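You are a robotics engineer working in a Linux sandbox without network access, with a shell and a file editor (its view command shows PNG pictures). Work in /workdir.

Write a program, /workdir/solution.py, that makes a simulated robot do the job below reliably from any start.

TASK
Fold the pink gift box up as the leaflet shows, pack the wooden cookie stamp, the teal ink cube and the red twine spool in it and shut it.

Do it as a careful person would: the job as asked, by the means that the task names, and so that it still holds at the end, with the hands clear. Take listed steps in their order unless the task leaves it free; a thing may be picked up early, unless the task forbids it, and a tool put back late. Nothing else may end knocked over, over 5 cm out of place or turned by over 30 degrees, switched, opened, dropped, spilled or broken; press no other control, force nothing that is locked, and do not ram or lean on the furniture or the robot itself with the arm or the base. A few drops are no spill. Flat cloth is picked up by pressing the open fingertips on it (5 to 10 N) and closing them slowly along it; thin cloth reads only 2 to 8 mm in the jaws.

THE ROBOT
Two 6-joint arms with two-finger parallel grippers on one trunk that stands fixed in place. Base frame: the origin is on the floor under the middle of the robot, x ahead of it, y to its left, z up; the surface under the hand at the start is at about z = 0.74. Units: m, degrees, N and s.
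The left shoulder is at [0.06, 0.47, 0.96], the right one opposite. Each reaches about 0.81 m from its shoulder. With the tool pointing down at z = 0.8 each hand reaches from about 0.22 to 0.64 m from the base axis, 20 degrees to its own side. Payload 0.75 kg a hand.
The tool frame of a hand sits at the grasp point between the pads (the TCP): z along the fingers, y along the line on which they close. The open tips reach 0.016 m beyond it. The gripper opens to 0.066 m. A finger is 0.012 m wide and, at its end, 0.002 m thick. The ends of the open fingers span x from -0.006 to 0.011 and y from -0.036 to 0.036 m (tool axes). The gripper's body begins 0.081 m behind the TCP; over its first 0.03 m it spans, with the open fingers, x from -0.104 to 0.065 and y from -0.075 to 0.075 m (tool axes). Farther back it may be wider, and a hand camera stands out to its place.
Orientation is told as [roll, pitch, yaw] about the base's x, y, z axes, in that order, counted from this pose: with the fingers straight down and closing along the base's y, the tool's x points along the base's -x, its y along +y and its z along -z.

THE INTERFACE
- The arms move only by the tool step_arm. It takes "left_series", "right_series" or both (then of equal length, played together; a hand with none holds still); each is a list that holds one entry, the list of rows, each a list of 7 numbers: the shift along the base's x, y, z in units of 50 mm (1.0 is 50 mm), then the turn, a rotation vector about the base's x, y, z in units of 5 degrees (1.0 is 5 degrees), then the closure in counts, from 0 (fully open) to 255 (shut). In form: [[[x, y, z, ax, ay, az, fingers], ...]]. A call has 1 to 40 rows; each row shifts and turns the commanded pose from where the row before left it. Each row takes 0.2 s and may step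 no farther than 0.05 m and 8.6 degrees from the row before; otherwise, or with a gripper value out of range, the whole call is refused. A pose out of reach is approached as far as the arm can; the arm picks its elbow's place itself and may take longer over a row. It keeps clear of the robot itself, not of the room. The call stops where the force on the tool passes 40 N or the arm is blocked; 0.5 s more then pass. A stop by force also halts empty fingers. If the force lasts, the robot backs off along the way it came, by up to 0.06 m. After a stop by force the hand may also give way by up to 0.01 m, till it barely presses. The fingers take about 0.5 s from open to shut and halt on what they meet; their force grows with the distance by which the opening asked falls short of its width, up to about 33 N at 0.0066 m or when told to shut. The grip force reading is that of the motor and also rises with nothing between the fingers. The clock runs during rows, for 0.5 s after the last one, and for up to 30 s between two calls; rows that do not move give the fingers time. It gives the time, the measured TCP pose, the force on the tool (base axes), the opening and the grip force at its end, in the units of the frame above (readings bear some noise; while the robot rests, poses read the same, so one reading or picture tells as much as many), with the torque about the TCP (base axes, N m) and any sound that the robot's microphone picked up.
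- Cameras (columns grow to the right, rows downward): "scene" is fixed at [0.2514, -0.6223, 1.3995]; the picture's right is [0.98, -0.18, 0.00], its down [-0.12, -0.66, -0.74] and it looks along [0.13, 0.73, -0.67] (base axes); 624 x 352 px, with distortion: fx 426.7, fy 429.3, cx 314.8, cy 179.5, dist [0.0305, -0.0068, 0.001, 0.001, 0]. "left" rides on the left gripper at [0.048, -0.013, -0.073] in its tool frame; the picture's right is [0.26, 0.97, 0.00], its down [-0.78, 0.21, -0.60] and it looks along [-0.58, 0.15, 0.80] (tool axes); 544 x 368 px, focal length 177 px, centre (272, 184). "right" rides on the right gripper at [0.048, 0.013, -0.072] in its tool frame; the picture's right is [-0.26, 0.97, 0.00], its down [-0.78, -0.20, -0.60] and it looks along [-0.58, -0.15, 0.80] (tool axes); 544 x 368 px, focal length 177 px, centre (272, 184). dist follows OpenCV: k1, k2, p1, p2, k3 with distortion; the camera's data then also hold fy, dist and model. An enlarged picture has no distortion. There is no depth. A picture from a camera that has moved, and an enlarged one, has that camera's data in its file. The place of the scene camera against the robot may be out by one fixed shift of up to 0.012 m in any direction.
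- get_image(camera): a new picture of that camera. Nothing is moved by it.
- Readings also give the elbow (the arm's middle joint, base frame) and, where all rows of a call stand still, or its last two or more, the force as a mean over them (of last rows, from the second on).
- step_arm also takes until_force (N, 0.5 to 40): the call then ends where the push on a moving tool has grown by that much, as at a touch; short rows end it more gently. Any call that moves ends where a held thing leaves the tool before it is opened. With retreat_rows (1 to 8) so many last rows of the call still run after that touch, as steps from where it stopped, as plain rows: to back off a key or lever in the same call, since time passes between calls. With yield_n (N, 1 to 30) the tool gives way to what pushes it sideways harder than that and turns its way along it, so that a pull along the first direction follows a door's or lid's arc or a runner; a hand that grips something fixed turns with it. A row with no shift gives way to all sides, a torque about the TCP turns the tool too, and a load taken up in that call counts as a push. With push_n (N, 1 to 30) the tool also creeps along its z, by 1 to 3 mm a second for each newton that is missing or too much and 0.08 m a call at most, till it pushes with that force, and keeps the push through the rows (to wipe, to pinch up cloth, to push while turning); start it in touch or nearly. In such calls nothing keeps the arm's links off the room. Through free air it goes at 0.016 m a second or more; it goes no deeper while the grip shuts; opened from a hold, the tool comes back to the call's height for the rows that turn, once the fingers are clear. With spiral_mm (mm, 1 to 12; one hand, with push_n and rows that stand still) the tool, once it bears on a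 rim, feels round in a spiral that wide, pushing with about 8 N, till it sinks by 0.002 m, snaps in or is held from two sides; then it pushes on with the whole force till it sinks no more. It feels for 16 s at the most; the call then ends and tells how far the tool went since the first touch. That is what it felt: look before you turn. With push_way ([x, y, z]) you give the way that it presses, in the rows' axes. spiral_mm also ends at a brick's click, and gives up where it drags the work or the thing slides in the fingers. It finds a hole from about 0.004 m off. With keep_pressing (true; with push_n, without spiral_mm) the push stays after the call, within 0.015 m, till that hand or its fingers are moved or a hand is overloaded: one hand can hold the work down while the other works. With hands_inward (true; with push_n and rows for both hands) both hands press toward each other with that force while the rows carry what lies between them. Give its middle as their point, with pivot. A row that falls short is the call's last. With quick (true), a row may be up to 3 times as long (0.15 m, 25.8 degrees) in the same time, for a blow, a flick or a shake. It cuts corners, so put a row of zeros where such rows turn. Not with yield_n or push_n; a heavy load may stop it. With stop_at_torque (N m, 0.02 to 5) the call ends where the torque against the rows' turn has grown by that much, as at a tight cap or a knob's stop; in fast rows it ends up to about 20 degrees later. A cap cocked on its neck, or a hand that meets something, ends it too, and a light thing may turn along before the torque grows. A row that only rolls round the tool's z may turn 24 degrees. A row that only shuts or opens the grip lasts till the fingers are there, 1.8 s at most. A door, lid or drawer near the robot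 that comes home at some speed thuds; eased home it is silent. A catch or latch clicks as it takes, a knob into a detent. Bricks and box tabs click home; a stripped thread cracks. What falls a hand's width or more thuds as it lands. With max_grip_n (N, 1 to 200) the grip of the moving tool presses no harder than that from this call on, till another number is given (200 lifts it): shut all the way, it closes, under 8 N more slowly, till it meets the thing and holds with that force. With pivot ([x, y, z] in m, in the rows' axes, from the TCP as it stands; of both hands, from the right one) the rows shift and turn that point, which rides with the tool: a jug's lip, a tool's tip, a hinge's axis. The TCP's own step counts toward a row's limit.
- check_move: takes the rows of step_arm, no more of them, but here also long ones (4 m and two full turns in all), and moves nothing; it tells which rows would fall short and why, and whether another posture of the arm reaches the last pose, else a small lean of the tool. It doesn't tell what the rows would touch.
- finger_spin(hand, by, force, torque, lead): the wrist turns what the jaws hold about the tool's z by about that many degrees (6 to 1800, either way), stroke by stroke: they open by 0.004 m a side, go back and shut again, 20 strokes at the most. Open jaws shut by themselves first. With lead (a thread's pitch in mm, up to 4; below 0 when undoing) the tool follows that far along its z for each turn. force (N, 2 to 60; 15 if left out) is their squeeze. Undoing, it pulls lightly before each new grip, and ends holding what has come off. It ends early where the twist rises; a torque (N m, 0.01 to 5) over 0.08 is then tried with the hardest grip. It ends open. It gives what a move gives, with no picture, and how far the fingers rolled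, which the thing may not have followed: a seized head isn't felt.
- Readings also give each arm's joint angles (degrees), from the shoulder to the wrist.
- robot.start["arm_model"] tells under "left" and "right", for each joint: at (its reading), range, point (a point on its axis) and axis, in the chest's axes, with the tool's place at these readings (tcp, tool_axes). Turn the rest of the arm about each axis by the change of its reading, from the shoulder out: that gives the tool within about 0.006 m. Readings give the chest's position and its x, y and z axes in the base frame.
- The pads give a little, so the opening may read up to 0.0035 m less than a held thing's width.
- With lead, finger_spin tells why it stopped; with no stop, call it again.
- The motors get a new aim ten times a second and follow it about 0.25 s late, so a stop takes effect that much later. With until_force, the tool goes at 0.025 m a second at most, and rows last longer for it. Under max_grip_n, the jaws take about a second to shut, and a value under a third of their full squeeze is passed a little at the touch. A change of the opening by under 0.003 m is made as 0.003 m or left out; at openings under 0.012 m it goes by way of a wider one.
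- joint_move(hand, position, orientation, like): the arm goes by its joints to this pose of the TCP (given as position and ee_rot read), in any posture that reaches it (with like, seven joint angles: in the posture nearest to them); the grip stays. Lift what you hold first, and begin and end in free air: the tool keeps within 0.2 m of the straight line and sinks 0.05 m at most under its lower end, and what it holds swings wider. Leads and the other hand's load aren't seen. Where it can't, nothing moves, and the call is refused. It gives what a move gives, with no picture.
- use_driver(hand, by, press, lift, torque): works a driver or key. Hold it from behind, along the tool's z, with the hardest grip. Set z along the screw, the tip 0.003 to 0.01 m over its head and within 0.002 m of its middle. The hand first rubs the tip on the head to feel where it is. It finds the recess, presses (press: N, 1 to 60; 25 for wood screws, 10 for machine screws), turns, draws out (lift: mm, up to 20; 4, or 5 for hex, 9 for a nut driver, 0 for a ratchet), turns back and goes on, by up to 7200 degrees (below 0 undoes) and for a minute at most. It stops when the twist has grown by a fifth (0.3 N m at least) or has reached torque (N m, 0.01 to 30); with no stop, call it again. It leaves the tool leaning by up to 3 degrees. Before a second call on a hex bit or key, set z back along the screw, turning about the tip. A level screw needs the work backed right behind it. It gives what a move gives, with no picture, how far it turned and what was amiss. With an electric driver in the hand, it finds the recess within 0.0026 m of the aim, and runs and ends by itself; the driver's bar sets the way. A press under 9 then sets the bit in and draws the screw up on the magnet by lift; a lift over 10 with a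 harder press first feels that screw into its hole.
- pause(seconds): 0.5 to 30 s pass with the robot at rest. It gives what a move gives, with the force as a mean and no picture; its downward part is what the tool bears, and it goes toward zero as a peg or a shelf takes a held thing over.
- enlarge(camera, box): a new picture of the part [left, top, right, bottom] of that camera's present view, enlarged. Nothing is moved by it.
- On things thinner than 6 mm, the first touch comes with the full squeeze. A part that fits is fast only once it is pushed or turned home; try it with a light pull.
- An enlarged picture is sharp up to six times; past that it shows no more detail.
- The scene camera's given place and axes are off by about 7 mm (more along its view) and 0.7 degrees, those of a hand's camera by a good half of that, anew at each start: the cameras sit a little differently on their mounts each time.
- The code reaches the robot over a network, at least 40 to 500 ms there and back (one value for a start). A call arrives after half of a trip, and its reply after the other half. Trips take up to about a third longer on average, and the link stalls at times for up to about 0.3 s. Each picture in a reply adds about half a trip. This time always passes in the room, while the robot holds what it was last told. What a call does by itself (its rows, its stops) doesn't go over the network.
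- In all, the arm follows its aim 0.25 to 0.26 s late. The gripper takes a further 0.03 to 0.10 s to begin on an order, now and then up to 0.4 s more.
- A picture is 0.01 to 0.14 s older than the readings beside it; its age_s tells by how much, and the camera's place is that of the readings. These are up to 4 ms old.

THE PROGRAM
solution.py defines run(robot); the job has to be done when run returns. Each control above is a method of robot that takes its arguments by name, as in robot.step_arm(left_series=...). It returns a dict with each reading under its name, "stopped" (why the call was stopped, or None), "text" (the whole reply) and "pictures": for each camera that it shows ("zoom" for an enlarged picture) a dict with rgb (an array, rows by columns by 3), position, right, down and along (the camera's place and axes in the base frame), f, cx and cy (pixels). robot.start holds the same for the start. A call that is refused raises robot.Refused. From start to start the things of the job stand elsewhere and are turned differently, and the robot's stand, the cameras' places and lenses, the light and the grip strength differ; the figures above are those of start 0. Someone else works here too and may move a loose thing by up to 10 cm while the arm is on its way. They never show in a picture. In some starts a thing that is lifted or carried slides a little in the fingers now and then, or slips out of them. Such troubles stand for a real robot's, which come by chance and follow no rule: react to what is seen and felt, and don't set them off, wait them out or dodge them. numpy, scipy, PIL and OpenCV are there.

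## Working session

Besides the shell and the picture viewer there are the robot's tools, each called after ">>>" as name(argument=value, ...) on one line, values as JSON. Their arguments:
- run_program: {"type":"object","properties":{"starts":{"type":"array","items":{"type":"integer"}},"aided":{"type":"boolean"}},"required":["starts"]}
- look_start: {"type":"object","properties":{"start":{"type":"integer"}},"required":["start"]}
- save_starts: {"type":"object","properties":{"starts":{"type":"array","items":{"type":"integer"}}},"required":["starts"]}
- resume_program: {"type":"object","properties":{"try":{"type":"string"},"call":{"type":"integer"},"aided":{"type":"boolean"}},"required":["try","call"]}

Start 0 reads:
t: 0.0
left_position: [0.3185, 0.1545, 1.0181]
left_ee_rot: [0.9, 0.7, -0.2]
left_ft_force: [0.1, 1.5, -1.5]
left_wrist_torque: [0.0, -0.03, 0.02]
left_finger_gap: 0.0661
left_gripper_force: 0.1
left_joint angles: [50.7, 10.5, 0.0, 84.5, 0.0, 86.2, 50.4]
left_elbow: [0.132, 0.3821, 1.2441]
right_position: [0.3758, -0.1804, 0.9865]
right_ee_rot: [-0.8, 0.9, 0.3]
right_ft_force: [0.3, -0.1, -0.6]
right_wrist_torque: [0.01, 0.04, 0.03]
right_finger_gap: 0.0661
right_gripper_force: 0.1
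right_joint angles: [42.5, 15.3, 0.0, 83.8, 0.0, 82.2, 42.2]
right_elbow: [0.1609, -0.3781, 1.2341]
chest position: [0.0001, 0.0, 0.96]
chest axes: [[1.0, 0.0004, 0.0], [-0.0004, 1.0, 0.0], [0.0, 0.0, 1.0]]
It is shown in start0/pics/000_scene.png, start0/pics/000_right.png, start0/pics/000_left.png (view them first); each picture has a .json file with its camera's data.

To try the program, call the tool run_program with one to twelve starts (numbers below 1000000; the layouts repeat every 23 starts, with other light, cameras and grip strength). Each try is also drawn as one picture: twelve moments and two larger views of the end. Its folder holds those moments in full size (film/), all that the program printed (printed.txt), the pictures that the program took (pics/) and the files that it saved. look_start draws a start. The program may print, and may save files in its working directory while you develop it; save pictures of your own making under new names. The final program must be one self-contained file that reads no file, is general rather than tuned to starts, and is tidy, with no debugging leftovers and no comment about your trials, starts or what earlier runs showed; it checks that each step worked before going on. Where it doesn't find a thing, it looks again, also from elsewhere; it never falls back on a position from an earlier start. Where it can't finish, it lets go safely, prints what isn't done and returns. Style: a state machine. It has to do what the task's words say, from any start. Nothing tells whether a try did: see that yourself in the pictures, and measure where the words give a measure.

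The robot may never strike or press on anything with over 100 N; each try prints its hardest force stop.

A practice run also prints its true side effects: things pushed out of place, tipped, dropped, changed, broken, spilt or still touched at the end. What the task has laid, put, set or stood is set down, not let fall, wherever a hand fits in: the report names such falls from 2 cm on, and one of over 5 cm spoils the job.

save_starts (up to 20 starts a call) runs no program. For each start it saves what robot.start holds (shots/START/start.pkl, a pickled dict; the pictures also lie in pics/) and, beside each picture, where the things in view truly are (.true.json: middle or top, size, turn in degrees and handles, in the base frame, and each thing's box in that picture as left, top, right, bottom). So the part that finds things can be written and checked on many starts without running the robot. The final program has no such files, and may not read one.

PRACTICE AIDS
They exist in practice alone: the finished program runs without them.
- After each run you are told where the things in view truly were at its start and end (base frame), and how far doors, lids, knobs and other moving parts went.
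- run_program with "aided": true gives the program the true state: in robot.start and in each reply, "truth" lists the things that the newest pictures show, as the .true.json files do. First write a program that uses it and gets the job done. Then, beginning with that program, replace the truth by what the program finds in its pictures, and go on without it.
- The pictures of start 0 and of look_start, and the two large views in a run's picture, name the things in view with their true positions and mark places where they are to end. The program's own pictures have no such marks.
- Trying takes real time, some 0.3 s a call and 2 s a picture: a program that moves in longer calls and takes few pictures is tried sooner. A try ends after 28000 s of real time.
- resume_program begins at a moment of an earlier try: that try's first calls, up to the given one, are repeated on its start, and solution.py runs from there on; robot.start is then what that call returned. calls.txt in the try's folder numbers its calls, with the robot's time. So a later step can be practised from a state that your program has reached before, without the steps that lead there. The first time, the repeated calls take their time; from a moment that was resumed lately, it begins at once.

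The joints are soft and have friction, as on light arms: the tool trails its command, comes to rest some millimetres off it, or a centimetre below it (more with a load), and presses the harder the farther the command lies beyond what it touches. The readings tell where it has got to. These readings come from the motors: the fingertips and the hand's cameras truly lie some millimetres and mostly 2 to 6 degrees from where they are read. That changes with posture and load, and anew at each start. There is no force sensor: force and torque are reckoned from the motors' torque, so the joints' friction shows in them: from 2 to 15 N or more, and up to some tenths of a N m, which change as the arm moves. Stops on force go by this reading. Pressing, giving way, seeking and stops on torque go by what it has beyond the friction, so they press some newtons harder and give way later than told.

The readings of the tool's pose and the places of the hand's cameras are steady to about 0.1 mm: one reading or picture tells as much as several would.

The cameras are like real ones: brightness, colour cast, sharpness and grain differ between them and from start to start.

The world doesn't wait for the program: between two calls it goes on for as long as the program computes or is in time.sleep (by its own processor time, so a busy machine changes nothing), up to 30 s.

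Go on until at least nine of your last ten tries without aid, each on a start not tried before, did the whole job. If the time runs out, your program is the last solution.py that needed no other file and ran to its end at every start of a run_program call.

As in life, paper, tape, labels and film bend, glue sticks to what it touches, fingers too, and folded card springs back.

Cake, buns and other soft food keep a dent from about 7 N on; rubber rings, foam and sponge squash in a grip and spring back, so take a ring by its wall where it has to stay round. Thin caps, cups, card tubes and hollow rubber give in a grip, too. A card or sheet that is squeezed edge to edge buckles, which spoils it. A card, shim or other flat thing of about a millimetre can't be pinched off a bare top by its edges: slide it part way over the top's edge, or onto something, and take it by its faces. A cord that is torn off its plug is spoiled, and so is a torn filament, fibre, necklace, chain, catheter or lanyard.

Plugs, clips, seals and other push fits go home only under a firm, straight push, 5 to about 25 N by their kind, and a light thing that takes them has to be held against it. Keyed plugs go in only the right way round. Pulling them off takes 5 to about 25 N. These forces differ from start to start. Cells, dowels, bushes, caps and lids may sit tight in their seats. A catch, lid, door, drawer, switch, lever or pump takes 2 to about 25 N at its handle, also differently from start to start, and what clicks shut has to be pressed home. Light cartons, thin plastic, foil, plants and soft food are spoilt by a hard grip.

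```bash
cd /workdir; ls -laR . | head -50; for f in start0/pics/*.json; do echo $f; cat $f; echo; done; nproc; free -g
```

```text
.:
total 16
drwxr-xr-x  4 agent agent 4096 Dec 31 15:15 .
drwxr-xr-x 22 root  root  4096 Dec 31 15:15 ..
drwxr-xr-x  2 agent agent 4096 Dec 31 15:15 pics
drwxr-xr-x  3 agent agent 4096 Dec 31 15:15 start0

./pics:
total 8
drwxr-xr-x 2 agent agent 4096 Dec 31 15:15 .
drwxr-xr-x 4 agent agent 4096 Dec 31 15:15 ..

./start0:
total 12
drwxr-xr-x 3 agent agent 4096 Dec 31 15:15 .
drwxr-xr-x 4 agent agent 4096 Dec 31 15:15 ..
drwxr-xr-x 2 agent agent 4096 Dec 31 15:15 pics

./start0/pics:
total 932
drwxr-xr-x 2 agent agent   4096 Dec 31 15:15 .
drwxr-xr-x 3 agent agent   4096 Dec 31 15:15 ..
-rw-r--r-- 1 agent agent    196 Jan  1  1970 000_left.json
-rw-r--r-- 1 agent agent 292603 Jan  1  1970 000_left.png
-rw-r--r-- 1 agent agent    201 Jan  1  1970 000_right.json
-rw-r--r-- 1 agent agent 287015 Jan  1  1970 000_right.png
-rw-r--r-- 1 agent agent    275 Jan  1  1970 000_scene.json
-rw-r--r-- 1 agent agent 346986 Jan  1  1970 000_scene.png
start0/pics/000_left.json
{"position": [0.2712, 0.1408, 1.0914], "right": [-0.2535, 0.9672, 0.0187], "down": [0.7845, 0.1943, 0.5889], "along": [0.5659, 0.164, -0.808], "f": 176.6, "cx": 272.0, "cy": 184.0, "age_s": 0.015}
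start0/pics/000_right.json
{"position": [0.3289, -0.1666, 1.0593], "right": [0.2499, 0.9681, -0.0181], "down": [0.7873, -0.1923, 0.5857], "along": [0.5636, -0.1606, -0.8103], "f": 176.6, "cx": 272.0, "cy": 184.0, "age_s": 0.044}
start0/pics/000_scene.json
{"position": [0.2514, -0.6223, 1.3995], "right": [0.9843, -0.1763, 0.0], "down": [-0.1177, -0.6573, -0.7444], "along": [0.1312, 0.7327, -0.6677], "f": 426.7, "cx": 314.8, "cy": 179.5, "fy": 429.3, "dist": [0.0305, -0.0068, 0.001, 0.001, 0], "model": "radial", "age_s": 0.032}
2
               total        used        free      shared  buff/cache   available
Mem:               3           0           3           0           0           3
Swap:              0           0           0
```

View /workdir/start0/pics/000_scene.png

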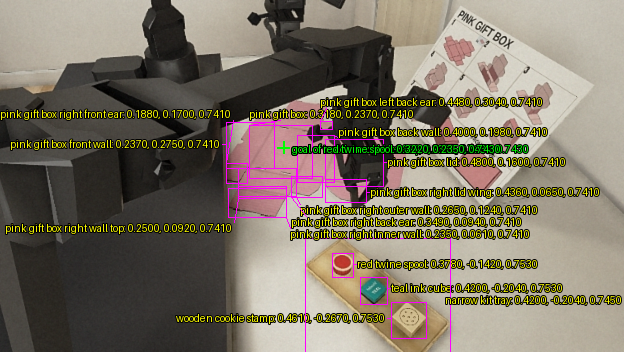

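View /workdir/start0/pics/000_right.png

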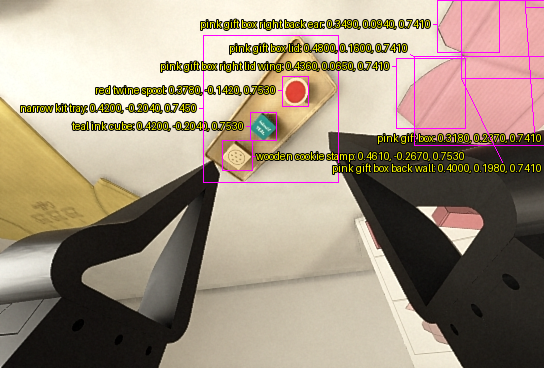

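View /workdir/start0/pics/000_left.png

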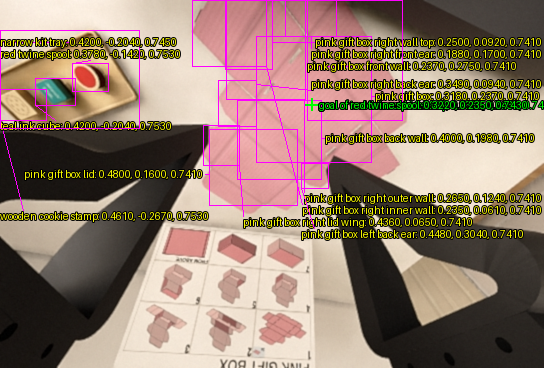

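>>> save_starts(starts=[0,1,2,3,4,5,6,7,8,9,10,11,12,13,14,15,16,17,18,19])

```text
shots/0: start.pkl, pics/000_scene.true.json, pics/000_right.true.json, pics/000_left.true.json
shots/1: start.pkl, pics/000_scene.true.json, pics/000_right.true.json, pics/000_left.true.json
shots/2: start.pkl, pics/000_scene.true.json, pics/000_right.true.json, pics/000_left.true.json
shots/3: start.pkl, pics/000_scene.true.json, pics/000_right.true.json, pics/000_left.true.json
shots/4: start.pkl, pics/000_scene.true.json, pics/000_right.true.json, pics/000_left.true.json
shots/5: start.pkl, pics/000_scene.true.json, pics/000_right.true.json, pics/000_left.true.json
shots/6: start.pkl, pics/000_scene.true.json, pics/000_right.true.json, pics/000_left.true.json
shots/7: start.pkl, pics/000_scene.true.json, pics/000_right.true.json, pics/000_left.true.json
shots/8: start.pkl, pics/000_scene.true.json, pics/000_right.true.json, pics/000_left.true.json
shots/9: start.pkl, pics/000_scene.true.json, pics/000_right.true.json, pics/000_left.true.json
shots/10: start.pkl, pics/000_scene.true.json, pics/000_right.true.json, pics/000_left.true.json
shots/11: start.pkl, pics/000_scene.true.json, pics/000_right.true.json, pics/000_left.true.json
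shots/12: start.pkl, pics/000_scene.true.json, pics/000_right.true.json, pics/000_left.true.json
shots/13: start.pkl, pics/000_scene.true.json, pics/000_right.true.json, pics/000_left.true.json
shots/14: start.pkl, pics/000_scene.true.json, pics/000_right.true.json, pics/000_left.true.json
shots/15: start.pkl, pics/000_scene.true.json, pics/000_right.true.json, pics/000_left.true.json
shots/16: start.pkl, pics/000_scene.true.json, pics/000_right.true.json, pics/000_left.true.json
shots/17: start.pkl, pics/000_scene.true.json, pics/000_right.true.json, pics/000_left.true.json
shots/18: start.pkl, pics/000_scene.true.json, pics/000_right.true.json, pics/000_left.true.json
shots/19: start.pkl, pics/000_scene.true.json, pics/000_right.true.json, pics/000_left.true.json
```

>>> look_start(start=1)

```text
t: 0.0
left_position: [0.2855, 0.045, 1.0365]
left_ee_rot: [1.3, 0.7, -0.2]
left_ft_force: [-0.3, -1.0, -0.1]
left_wrist_torque: [-0.02, -0.01, 0.02]
left_finger_gap: 0.0661
left_gripper_force: 0.0
left_joint angles: [62.0, 26.8, 0.0, 56.5, 0.0, 98.2, 61.8]
left_elbow: [0.1479, 0.3041, 1.2008]
right_position: [0.3615, -0.2082, 0.9727]
right_ee_rot: [-0.8, 0.9, 0.2]
right_ft_force: [0.3, -0.1, 0.4]
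right_wrist_torque: [-0.02, -0.01, 0.03]
right_finger_gap: 0.0661
right_gripper_force: 0.0
right_joint angles: [41.0, 10.3, 0.0, 93.6, 0.0, 77.3, 40.8]
right_elbow: [0.1449, -0.3961, 1.244]
chest position: [-0.0, -0.0002, 0.96]
chest axes: [[1.0, 0.0, 0.0], [0.0, 1.0, 0.0], [0.0, 0.0, 1.0]]
pictures: runs/002_start1/pics/000_scene.png, runs/002_start1/pics/000_right.png, runs/002_start1/pics/000_left.png
```

```bash
cd /workdir; ls shots/0 shots/0/pics; python3 -c "
import json
d=json.load(open('shots/0/pics/000_scene.true.json'))
print(json.dumps(d)[:8000])
"; python3 -c "
import pickle
d=pickle.load(open('shots/0/start.pkl','rb'))
for k,v in d.items():
    if k!='pictures': print(k,v)
print({k:{kk:(vv if kk!='rgb' else vv.shape) for kk,vv in v.items()} for k,v in d['pictures'].items()})
"; python3 --version; pip list 2>/dev/null
```

```text
shots/0:
pics
start.pkl

shots/0/pics:
000_left.json
000_left.png
000_left.true.json
000_right.json
000_right.png
000_right.true.json
000_scene.json
000_scene.png
000_scene.true.json
{"time_s": 0.0, "things": [{"name": "pink gift box", "centre": [0.318, 0.237, 0.741], "size": [0.186, 0.118, 0.003], "yaw": -115.0, "tilt": 0, "foot_top_z": [0.74, 0.743], "box": [249, 125, 312, 178]}, {"name": "wooden cookie stamp", "centre": [0.461, -0.267, 0.753], "size": [0.04, 0.04, 0.019], "yaw": 33.0, "tilt": 0, "foot_top_z": [0.744, 0.763], "box": [391, 302, 426, 338]}, {"name": "pink gift box inside", "top": [0.322, 0.235, 0.743], "size": [0.142, 0.091], "yaw": -115.0}, {"name": "teal ink cube", "centre": [0.42, -0.204, 0.753], "size": [0.034, 0.034, 0.018], "yaw": 33.0, "tilt": 0, "foot_top_z": [0.744, 0.762], "box": [360, 277, 387, 304]}, {"name": "red twine spool", "centre": [0.378, -0.142, 0.753], "size": [0.038, 0.038, 0.019], "yaw": 33.0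, "tilt": 0, "foot_top_z": [0.744, 0.763], "box": [332, 253, 353, 277]}, {"name": "narrow kit tray", "centre": [0.42, -0.204, 0.745], "size": [0.1, 0.25, 0.01], "yaw": 33.0, "tilt": 0, "foot_top_z": [0.74, 0.75], "box": [305, 238, 450, 361]}, {"name": "pink gift box right outer wall", "centre": [0.265, 0.124, 0.741], "moves": "turns", "axis": [-0.9, 0.43, 0.0], "pivot": [0.278, 0.152, 0.741], "now": -0.0, "shut_open": [90.0, 0.0], "box": [238, 168, 296, 196]}, {"name": "pink gift box right back ear", "centre": [0.349, 0.094, 0.741], "handles": [[0.337, 0.076, 0.741]], "moves": "turns", "axis": [-0.9, 0.43, 0.0], "pivot": [0.362, 0.116, 0.741], "now": 0.0, "shut_open": [90.0, 0.0], "box": [291, 176, 322, 197]}, {"name": "pink gift box right wall top", "centre": [0.25, 0.092, 0.741], "moves": "turns", "axis": [-0.9, 0.43, 0.0], "pivot": [0.251, 0.095, 0.741], "now": 0.0, "shut_open": [90.0, 0.0], "box": [238, 186, 286, 198]}, {"name": "pink gift box back wall", "centre": [0.4, 0.198, 0.741], "moves": "turns", "axis": [-0.43, -0.9, 0.0], "pivot": [0.371, 0.211, 0.741], "now": -0.0, "shut_open": [90.0, 0.0], "box": [297, 135, 334, 182]}, {"name": "pink gift box right inner wall", "centre": [0.235, 0.061, 0.741], "handles": [[0.225, 0.04, 0.741]], "moves": "turns", "axis": [-0.9, 0.43, 0.0], "pivot": [0.249, 0.089, 0.741], "now": 0.0, "shut_open": [90.0, 0.0], "box": [228, 188, 286, 217]}, {"name": "pink gift box right front ear", "centre": [0.188, 0.17, 0.741], "handles": [[0.183, 0.149, 0.741]], "moves": "turns", "axis": [-0.9, 0.43, 0.0], "pivot": [0.197, 0.194, 0.741], "now": -0.0, "shut_open": [90.0, 0.0], "box": [226, 163, 247, 183]}, {"name": "pink gift box front wall", "centre": [0.237, 0.275, 0.741], "moves": "turns", "axis": [0.43, 0.9, 0.0], "pivot": [0.265, 0.262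, 0.741], "now": 0.0, "shut_open": [90.0, 0.0], "box": [226, 122, 274, 168]}, {"name": "pink gift box right lid wing", "centre": [0.436, 0.065, 0.741], "handles": [[0.437, 0.039, 0.741]], "moves": "turns", "axis": [-0.9, 0.43, 0.0], "pivot": [0.444, 0.087, 0.741], "now": 0.0, "shut_open": [90.0, 0.0], "box": [325, 179, 366, 202]}, {"name": "pink gift box lid", "centre": [0.48, 0.16, 0.741], "moves": "turns", "axis": [-0.43, -0.9, 0.0], "pivot": [0.428, 0.185, 0.741], "now": -0.0, "shut_open": [90.0, 0.0], "box": [325, 139, 383, 186]}, {"name": "pink gift box left back ear", "centre": [0.448, 0.304, 0.741], "handles": [[0.454, 0.324, 0.741]], "moves": "turns", "axis": [0.9, -0.43, 0.0], "pivot": [0.439, 0.279, 0.741], "now": 0.0, "shut_open": [90.0, 0.0], "box": [320, 121, 332, 129]}]}
stopped None
text t: 0.0
left_position: [0.3185, 0.1545, 1.0181]
left_ee_rot: [0.9, 0.7, -0.2]
left_ft_force: [0.1, 1.5, -1.5]
left_wrist_torque: [0.0, -0.03, 0.02]
left_finger_gap: 0.0661
left_gripper_force: 0.1
left_joint angles: [50.7, 10.5, 0.0, 84.5, 0.0, 86.2, 50.4]
left_elbow: [0.132, 0.3821, 1.2441]
right_position: [0.3758, -0.1804, 0.9865]
right_ee_rot: [-0.8, 0.9, 0.3]
right_ft_force: [0.3, -0.1, -0.6]
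right_wrist_torque: [0.01, 0.04, 0.03]
right_finger_gap: 0.0661
right_gripper_force: 0.1
right_joint angles: [42.5, 15.3, 0.0, 83.8, 0.0, 82.2, 42.2]
right_elbow: [0.1609, -0.3781, 1.2341]
chest position: [0.0001, 0.0, 0.96]
chest axes: [[1.0, 0.0004, 0.0], [-0.0004, 1.0, 0.0], [0.0, 0.0, 1.0]]
t 0.0
left_position [0.3185, 0.1545, 1.0181]
left_ee_rot [0.9, 0.7, -0.2]
left_ft_force [0.1, 1.5, -1.5]
left_wrist_torque [0.0, -0.03, 0.02]
left_finger_gap 0.0661
left_gripper_force 0.1
left_joint angles [50.7, 10.5, 0.0, 84.5, 0.0, 86.2, 50.4]
left_elbow [0.132, 0.3821, 1.2441]
right_position [0.3758, -0.1804, 0.9865]
right_ee_rot [-0.8, 0.9, 0.3]
right_ft_force [0.3, -0.1, -0.6]
right_wrist_torque [0.01, 0.04, 0.03]
right_finger_gap 0.0661
right_gripper_force 0.1
right_joint angles [42.5, 15.3, 0.0, 83.8, 0.0, 82.2, 42.2]
right_elbow [0.1609, -0.3781, 1.2341]
chest position [0.0001, 0.0, 0.96]
chest axes [[1.0, 0.0004, 0.0], [-0.0004, 1.0, 0.0], [0.0, 0.0, 1.0]]
arm_model {'left': {'at': [50.67, 10.52, 0.0, 84.51, 0.03, 86.16, 50.44], 'range': [[-175.0, 175.0], [-104.0, 70.0], [0.0, 0.0], [2.0, 178.0], [-175.0, 175.0], [-105.0, 126.0], [-175.0, 175.0]], 'point': [[0.06, 0.47, -0.048], [0.06, 0.47, 0.0], [0.06, 0.47, 0.0], [0.1318, 0.3824, 0.2841], [0.2581, 0.2282, 0.2666], [0.3212, 0.1512, 0.2578], [0.3198, 0.1528, 0.1531]], 'axis': [[0.0, 0.0, -1.0], [0.7735, 0.6337, 0.0], [0.0, 0.0, 0.0], [0.7735, 0.6337, 0.0], [-0.6313, 0.7706, 0.0875], [0.7735, 0.6338, -0.0005], [0.0134, -0.0156, 0.9998]], 'slides': [False, False, False, False, False, False, False], 'tcp': [0.3186, 0.1543, 0.0581], 'tool_axes': [[-0.9999, 0.0031, 0.0127], [0.0033, 0.9999, 0.0155], [-0.0126, 0.0156, -0.9998]]}, 'right': {'at': [42.5, 15.29, 0.0, 83.83, 0.04, 82.15, 42.15], 'range': [[-175.0, 175.0], [-104.0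, 70.0], [0.0, 0.0], [2.0, 178.0], [-175.0, 175.0], [-105.0, 126.0], [-175.0, 175.0]], 'point': [[0.06, -0.47, -0.0481], [0.06, -0.47, 0.0], [0.06, -0.47, 0.0], [0.1607, -0.3778, 0.2737], [0.3063, -0.2443, 0.242], [0.379, -0.1776, 0.2262], [0.3773, -0.1791, 0.1214]], 'axis': [[0.0, 0.0, 1.0], [-0.6756, 0.7372, 0.0], [0.0, 0.0, 0.0], [-0.6756, 0.7372, 0.0], [0.7279, 0.6671, -0.1584], [-0.6755, 0.7373, 0.0007], [-0.0168, -0.0144, -0.9998]], 'slides': [False, False, False, False, False, False, False], 'tcp': [0.3758, -0.1805, 0.0265], 'tool_axes': [[-0.9999, -0.0051, 0.0161], [-0.0053, 0.9999, -0.0143], [-0.016, -0.0144, -0.9998]]}}
{'scene': {'position': array([ 0.2514, -0.6223,  1.3995]), 'right': array([ 0.9843, -0.1763,  0.    ]), 'down': array([-0.1177, -0.6573, -0.7444]), 'along': array([ 0.1312,  0.7327, -0.6677]), 'f': 426.7, 'cx': 314.8, 'cy': 179.5, 'fy': 429.3, 'dist': array([ 0.0305, -0.0068,  0.001 ,  0.001 ,  0.    ]), 'model': 'radial', 'age_s': 0.032, 'rgb': (352, 624, 3)}, 'right': {'position': array([ 0.3289, -0.1666,  1.0593]), 'right': array([ 0.2499,  0.9681, -0.0181]), 'down': array([ 0.7873, -0.1923,  0.5857]), 'along': array([ 0.5636, -0.1606, -0.8103]), 'f': 176.6, 'cx': 272.0, 'cy': 184.0, 'age_s': 0.044, 'rgb': (368, 544, 3)}, 'left': {'position': array([0.2712, 0.1408, 1.0914]), 'right': array([-0.2535,  0.9672,  0.0187]), 'down': array([0.7845, 0.1943, 0.5889]), 'along': array([ 0.5659,  0.164 , -0.808 ]), 'f': 176.6, 'cx': 272.0, 'cy': 184.0, 'age_s': 0.015, 'rgb': (368, 544, 3)}}
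Python 3.13.15
```

View /workdir/runs/002_start1/pics/000_scene.png

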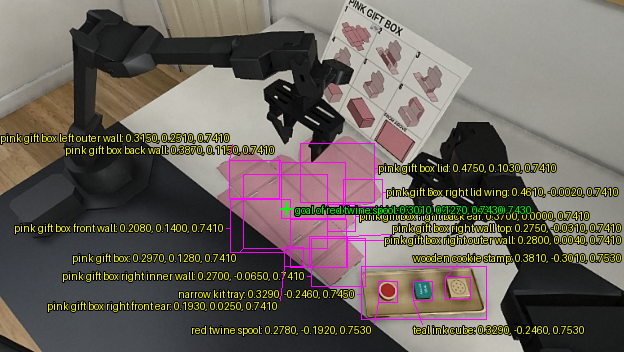

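```bash
cd /workdir; mkdir -p tmp; python3 -c "
import pickle, numpy as np, cv2, json
ims=[]
for s in range(20):
    d=pickle.load(open(f'shots/{s}/start.pkl','rb'))
    im=d['pictures']['scene']['rgb'][:,:,::-1].copy()
    cv2.putText(im,str(s),(5,25),0,0.9,(0,255,255),2)
    ims.append(im)
    p=d['pictures']['scene']
    print(s,np.round(p['position'],3),np.round(p['along'],2),p['f'],p['rgb'].shape,d['pictures']['left']['f'],d['pictures']['left']['rgb'].shape, d['left_position'],d['right_position'], d['chest position'])
for k in range(2):
    rows=[np.hstack([cv2.resize(i,(624,352)) for i in ims[k*12+r*3:k*12+r*3+3]]+[np.zeros((352,624,3),np.uint8)]*(3-len(ims[k*12+r*3:k*12+r*3+3]))) for r in range(4) if len(ims)>k*12+r*3]
    cv2.imwrite(f'tmp/sheet{k}.png',np.vstack(rows))
for s in range(20):
    T={}
    for c in ['scene','left','right']:
        for t in json.load(open(f'shots/{s}/pics/000_{c}.true.json'))['things']: T[t['name']]=t
    print(s,[(n,t.get('centre'),t.get('size'),t.get('yaw')) for n,t in T.items() if not n.startswith('pink gift box ')])
"
```

```text
0 [ 0.251 -0.622  1.4  ] [ 0.13  0.73 -0.67] 426.7 (352, 624, 3) 176.6 (368, 544, 3) [0.3185, 0.1545, 1.0181] [0.3758, -0.1804, 0.9865] [0.0001, 0.0, 0.96]
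1 [-0.095 -0.306  1.607] [ 0.47  0.4  -0.79] 412.8 (352, 624, 3) 176.6 (368, 544, 3) [0.2855, 0.045, 1.0365] [0.3615, -0.2082, 0.9727] [-0.0, -0.0002, 0.96]
2 [0.22  0.819 1.413] [ 0.19 -0.71 -0.68] 365.7 (352, 624, 3) 176.6 (368, 544, 3) [0.4423, 0.3139, 0.9656] [0.2812, -0.0646, 1.0498] [-0.0001, -0.0, 0.9599]
3 [0.478 0.853 1.424] [-0.01 -0.75 -0.66] 377.8 (352, 624, 3) 176.6 (368, 544, 3) [0.3389, 0.2438, 0.9844] [0.3471, -0.0596, 1.0092] [-0.0, 0.0001, 0.96]
4 [-0.14  -1.054  2.14 ] [ 0.26  0.61 -0.75] 472.6 (352, 624, 3) 176.6 (368, 544, 3) [0.2878, -0.005, 0.9441] [0.3489, -0.3039, 1.023] [0.0, 0.0, 0.96]
5 [0.062 1.135 1.468] [ 0.33 -0.77 -0.55] 472.6 (352, 624, 3) 176.6 (368, 544, 3) [0.3556, 0.2823, 0.9799] [0.3389, -0.0967, 1.0051] [-0.0, 0.0, 0.9599]
6 [0.282 0.839 1.38 ] [ 0.21 -0.75 -0.63] 346.9 (352, 624, 3) 176.6 (368, 544, 3) [0.353, 0.2248, 0.9723] [0.3426, -0.0804, 0.9875] [0.0001, -0.0001, 0.9599]
7 [0.302 0.822 1.326] [ 0.13 -0.79 -0.6 ] 368.7 (352, 624, 3) 176.6 (368, 544, 3) [0.3161, 0.1595, 1.0574] [0.3386, -0.0967, 0.9705] [-0.0, -0.0001, 0.96]
8 [-0.369 -0.924  2.096] [ 0.45  0.53 -0.72] 472.6 (352, 624, 3) 176.6 (368, 544, 3) [0.3521, 0.0237, 1.0165] [0.3428, -0.3356, 1.0757] [-0.0001, -0.0001, 0.96]
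9 [0.192 0.655 1.492] [ 0.38 -0.57 -0.73] 303.0 (352, 624, 3) 176.6 (368, 544, 3) [0.279, 0.0763, 1.0591] [0.3664, -0.2003, 1.0335] [-0.0, 0.0, 0.9601]
10 [-0.027 -0.257  1.612] [ 0.41  0.37 -0.84] 326.3 (352, 624, 3) 176.6 (368, 544, 3) [0.3313, 0.1244, 1.0297] [0.4208, -0.2382, 1.0012] [-0.0001, -0.0001, 0.9601]
11 [ 0.088 -0.725  1.804] [ 0.19  0.63 -0.76] 472.6 (352, 624, 3) 176.6 (368, 544, 3) [0.3706, 0.1935, 1.025] [0.3316, -0.1208, 0.9935] [0.0, 0.0001, 0.96]
12 [0.257 0.828 1.41 ] [ 0.19 -0.76 -0.62] 408.0 (352, 624, 3) 176.6 (368, 544, 3) [0.3169, 0.1581, 1.0271] [0.3667, -0.1999, 1.0222] [-0.0001, -0.0002, 0.9601]
13 [ 0.05  -0.535  1.851] [ 0.29  0.48 -0.83] 472.6 (352, 624, 3) 176.6 (368, 544, 3) [0.3338, 0.1178, 1.0361] [0.3126, -0.1651, 1.0637] [-0.0001, -0.0, 0.9598]
14 [-0.202 -0.379  1.364] [ 0.66  0.53 -0.54] 472.6 (352, 624, 3) 176.6 (368, 544, 3) [0.3124, 0.1661, 1.0658] [0.3885, -0.1492, 0.9742] [0.0001, -0.0001, 0.9599]
15 [ 0.224 -0.339  1.582] [ 0.16  0.53 -0.83] 400.5 (352, 624, 3) 176.6 (368, 544, 3) [0.4281, 0.2322, 0.9841] [0.3399, -0.0914, 0.9817] [-0.0001, -0.0002, 0.96]
16 [ 0.219 -0.407  1.638] [ 0.19  0.47 -0.86] 379.0 (352, 624, 3) 176.6 (368, 544, 3) [0.3251, 0.1398, 1.0401] [0.3117, -0.1677, 1.041] [0.0, -0.0001, 0.9601]
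17 [-0.066 -0.729  2.042] [ 0.31  0.45 -0.84] 417.5 (352, 624, 3) 176.6 (368, 544, 3) [0.3872, 0.2621, 0.9724] [0.3522, -0.6836, 0.9882] [-0.0, 0.0001, 0.9598]
18 [ 0.049 -0.997  2.2  ] [ 0.2   0.56 -0.8 ] 472.6 (352, 624, 3) 176.6 (368, 544, 3) [0.2889, 0.0062, 1.0607] [0.3229, -0.3173, 1.0395] [0.0, 0.0001, 0.9601]
19 [-0.039 -0.837  2.154] [ 0.26  0.58 -0.78] 472.6 (352, 624, 3) 176.6 (368, 544, 3) [0.3129, 0.1652, 1.0643] [0.2755, -0.0863, 1.0581] [0.0001, -0.0, 0.9599]
0 [('pink gift box', [0.318, 0.237, 0.741], [0.186, 0.118, 0.003], -115.0), ('wooden cookie stamp', [0.461, -0.267, 0.753], [0.04, 0.04, 0.019], 33.0), ('teal ink cube', [0.42, -0.204, 0.753], [0.034, 0.034, 0.018], 33.0), ('red twine spool', [0.378, -0.142, 0.753], [0.038, 0.038, 0.019], 33.0), ('narrow kit tray', [0.42, -0.204, 0.745], [0.1, 0.25, 0.01], 33.0)]
1 [('pink gift box', [0.297, 0.128, 0.741], [0.186, 0.118, 0.003], -98.0), ('wooden cookie stamp', [0.381, -0.301, 0.753], [0.04, 0.04, 0.019], 43.0), ('teal ink cube', [0.329, -0.246, 0.753], [0.034, 0.034, 0.018], 43.0), ('red twine spool', [0.278, -0.192, 0.753], [0.038, 0.038, 0.019], 43.0), ('narrow kit tray', [0.329, -0.246, 0.745], [0.1, 0.25, 0.01], 43.0)]
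2 [('pink gift box', [0.321, 0.235, 0.741], [0.186, 0.118, 0.003], -66.0), ('wooden cookie stamp', [0.287, -0.069, 0.753], [0.04, 0.04, 0.019], -177.0), ('teal ink cube', [0.29, -0.143, 0.753], [0.034, 0.034, 0.018], -177.0), ('red twine spool', [0.293, -0.218, 0.753], [0.038, 0.038, 0.019], -177.0)]
3 [('pink gift box', [0.38, 0.262, 0.741], [0.186, 0.118, 0.003], -89.0), ('wooden cookie stamp', [0.455, -0.078, 0.753], [0.04, 0.04, 0.019], 164.0), ('teal ink cube', [0.434, -0.15, 0.753], [0.034, 0.034, 0.018], 164.0), ('red twine spool', [0.413, -0.222, 0.753], [0.038, 0.038, 0.019], 164.0), ('narrow kit tray', [0.434, -0.15, 0.745], [0.1, 0.25, 0.01], 164.0)]
4 [('pink gift box', [0.305, 0.045, 0.741], [0.186, 0.118, 0.003], -90.0), ('wooden cookie stamp', [0.425, -0.234, 0.753], [0.04, 0.04, 0.019], 170.0), ('teal ink cube', [0.413, -0.308, 0.753], [0.034, 0.034, 0.018], 170.0), ('red twine spool', [0.4, -0.382, 0.753], [0.038, 0.038, 0.019], 170.0)]
5 [('pink gift box', [0.431, 0.269, 0.741], [0.186, 0.118, 0.003], -88.0), ('wooden cookie stamp', [0.358, -0.082, 0.753], [0.04, 0.04, 0.019], -109.0), ('teal ink cube', [0.429, -0.106, 0.753], [0.034, 0.034, 0.018], -109.0), ('red twine spool', [0.5, -0.13, 0.753], [0.038, 0.038, 0.019], -109.0), ('narrow kit tray', [0.429, -0.106, 0.745], [0.1, 0.25, 0.01], -109.0)]
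6 [('pink gift box', [0.39, 0.233, 0.741], [0.186, 0.118, 0.003], -65.0), ('wooden cookie stamp', [0.623, -0.14, 0.753], [0.04, 0.04, 0.019], 97.0), ('teal ink cube', [0.548, -0.149, 0.753], [0.034, 0.034, 0.018], 97.0), ('red twine spool', [0.474, -0.158, 0.753], [0.038, 0.038, 0.019], 97.0)]
7 [('pink gift box', [0.352, 0.222, 0.741], [0.186, 0.118, 0.003], -101.0), ('wooden cookie stamp', [0.494, -0.067, 0.753], [0.04, 0.04, 0.019], 164.0), ('teal ink cube', [0.473, -0.139, 0.753], [0.034, 0.034, 0.018], 164.0), ('red twine spool', [0.452, -0.211, 0.753], [0.038, 0.038, 0.019], 164.0), ('narrow kit tray', [0.473, -0.139, 0.745], [0.1, 0.25, 0.01], 164.0)]
8 [('pink gift box', [0.331, -0.007, 0.741], [0.186, 0.118, 0.003], -65.0), ('wooden cookie stamp', [0.293, -0.263, 0.753], [0.04, 0.04, 0.019], -124.0), ('teal ink cube', [0.356, -0.305, 0.753], [0.034, 0.034, 0.018], -124.0), ('red twine spool', [0.418, -0.346, 0.753], [0.038, 0.038, 0.019], -124.0)]
9 [('pink gift box', [0.387, 0.175, 0.741], [0.186, 0.118, 0.003], -71.0), ('wooden cookie stamp', [0.571, -0.324, 0.753], [0.04, 0.04, 0.019], 14.0), ('teal ink cube', [0.553, -0.251, 0.753], [0.034, 0.034, 0.018], 14.0), ('red twine spool', [0.534, -0.178, 0.753], [0.038, 0.038, 0.019], 14.0), ('narrow kit tray', [0.553, -0.251, 0.745], [0.1, 0.25, 0.01], 14.0)]
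10 [('pink gift box', [0.348, 0.214, 0.741], [0.186, 0.118, 0.003], -71.0), ('wooden cookie stamp', [0.472, -0.227, 0.753], [0.04, 0.04, 0.019], 97.0), ('teal ink cube', [0.398, -0.236, 0.753], [0.034, 0.034, 0.018], 97.0), ('red twine spool', [0.323, -0.245, 0.753], [0.038, 0.038, 0.019], 97.0), ('narrow kit tray', [0.398, -0.236, 0.745], [0.1, 0.25, 0.01], 97.0)]
11 [('pink gift box', [0.273, 0.188, 0.741], [0.186, 0.118, 0.003], -60.0), ('wooden cookie stamp', [0.409, -0.237, 0.753], [0.04, 0.04, 0.019], -63.0), ('teal ink cube', [0.476, -0.203, 0.753], [0.034, 0.034, 0.018], -63.0), ('red twine spool', [0.543, -0.169, 0.753], [0.038, 0.038, 0.019], -63.0), ('narrow kit tray', [0.476, -0.203, 0.745], [0.1, 0.25, 0.01], -63.0)]
12 [('pink gift box', [0.322, 0.173, 0.741], [0.186, 0.118, 0.003], -59.0), ('wooden cookie stamp', [0.501, -0.156, 0.753], [0.04, 0.04, 0.019], 132.0), ('teal ink cube', [0.446, -0.207, 0.753], [0.034, 0.034, 0.018], 132.0), ('red twine spool', [0.39, -0.257, 0.753], [0.038, 0.038, 0.019], 132.0), ('narrow kit tray', [0.446, -0.207, 0.745], [0.1, 0.25, 0.01], 132.0)]
13 [('pink gift box', [0.37, 0.134, 0.741], [0.186, 0.118, 0.003], -61.0), ('wooden cookie stamp', [0.403, -0.183, 0.753], [0.04, 0.04, 0.019], -64.0), ('teal ink cube', [0.471, -0.15, 0.753], [0.034, 0.034, 0.018], -64.0), ('red twine spool', [0.538, -0.118, 0.753], [0.038, 0.038, 0.019], -64.0)]
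14 [('pink gift box', [0.318, 0.168, 0.741], [0.186, 0.118, 0.003], -100.0), ('wooden cookie stamp', [0.483, -0.255, 0.753], [0.04, 0.04, 0.019], 5.0), ('teal ink cube', [0.477, -0.18, 0.753], [0.034, 0.034, 0.018], 5.0), ('red twine spool', [0.471, -0.105, 0.753], [0.038, 0.038, 0.019], 5.0), ('narrow kit tray', [0.477, -0.18, 0.745], [0.1, 0.25, 0.01], 5.0)]
15 [('pink gift box', [0.334, 0.184, 0.741], [0.186, 0.118, 0.003], -103.0), ('wooden cookie stamp', [0.543, -0.126, 0.753], [0.04, 0.04, 0.019], 92.0), ('teal ink cube', [0.468, -0.129, 0.753], [0.034, 0.034, 0.018], 92.0), ('red twine spool', [0.393, -0.131, 0.753], [0.038, 0.038, 0.019], 92.0), ('narrow kit tray', [0.468, -0.129, 0.745], [0.1, 0.25, 0.01], 92.0)]
16 [('pink gift box', [0.382, 0.183, 0.741], [0.186, 0.118, 0.003], -91.0), ('wooden cookie stamp', [0.462, -0.18, 0.753], [0.04, 0.04, 0.019], 105.0), ('teal ink cube', [0.389, -0.199, 0.753], [0.034, 0.034, 0.018], 105.0), ('red twine spool', [0.317, -0.219, 0.753], [0.038, 0.038, 0.019], 105.0), ('narrow kit tray', [0.389, -0.199, 0.745], [0.1, 0.25, 0.01], 105.0)]
17 [('pink gift box', [0.363, 0.222, 0.741], [0.186, 0.118, 0.003], -112.0), ('wooden cookie stamp', [0.566, -0.043, 0.753], [0.04, 0.04, 0.019], -151.0), ('teal ink cube', [0.602, -0.109, 0.753], [0.034, 0.034, 0.018], -151.0), ('red twine spool', [0.638, -0.175, 0.753], [0.038, 0.038, 0.019], -151.0)]
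18 [('pink gift box', [0.351, 0.095, 0.741], [0.186, 0.118, 0.003], -51.0), ('wooden cookie stamp', [0.299, -0.249, 0.753], [0.04, 0.04, 0.019], -143.0), ('teal ink cube', [0.343, -0.31, 0.753], [0.034, 0.034, 0.018], -143.0), ('red twine spool', [0.388, -0.37, 0.753], [0.038, 0.038, 0.019], -143.0), ('narrow kit tray', [0.343, -0.31, 0.745], [0.1, 0.25, 0.01], -143.0)]
19 [('pink gift box', [0.345, 0.252, 0.741], [0.186, 0.118, 0.003], -66.0), ('wooden cookie stamp', [0.499, -0.162, 0.753], [0.04, 0.04, 0.019], 89.0), ('teal ink cube', [0.424, -0.161, 0.753], [0.034, 0.034, 0.018], 89.0), ('red twine spool', [0.349, -0.16, 0.753], [0.038, 0.038, 0.019], 89.0), ('narrow kit tray', [0.424, -0.161, 0.745], [0.1, 0.25, 0.01], 89.0)]
```

View /workdir/tmp/sheet0.png

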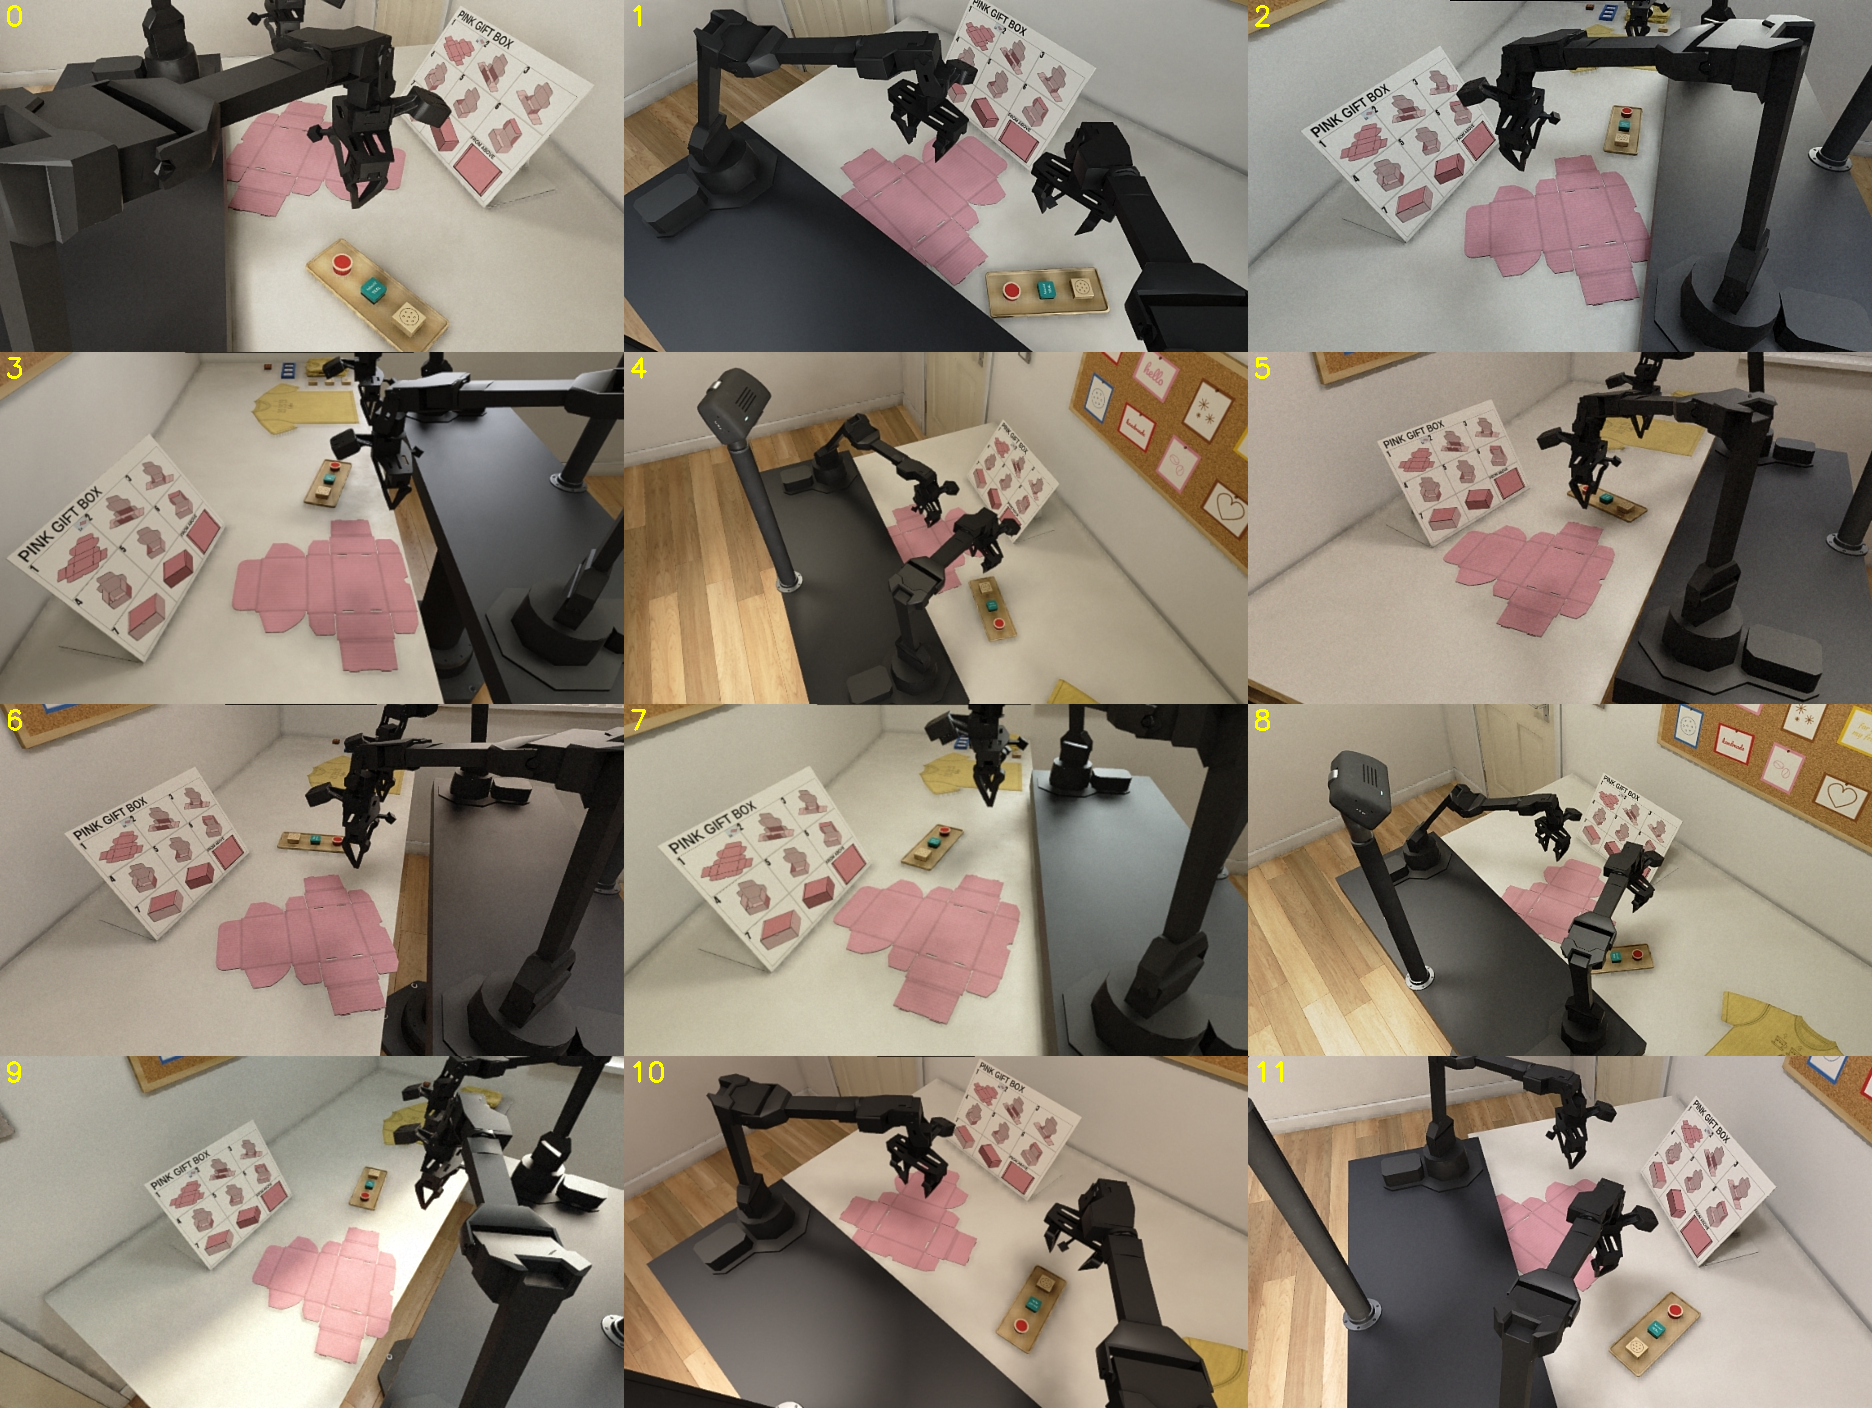

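```bash
cd /workdir; cat > solution.py <<'E'
import numpy as np, json
def run(robot):
    print([a for a in dir(robot) if not a.startswith('_')])
    print(json.dumps(robot.start.get('truth')))
    for box in ([40,60,250,270],[60,100,160,190],[130,80,230,170],[60,160,160,250],[130,130,230,230],[205,165,400,325],[280,240,390,325],[205,170,310,270],[300,165,400,260], [270,115,350,170]):
        r=robot.enlarge(camera='scene',box=box)
    print(r['text'])
    print({k:v for k,v in r['pictures']['zoom'].items() if k!='rgb'}, r['pictures']['zoom']['rgb'].shape)
E
```

```text
(no output)
```

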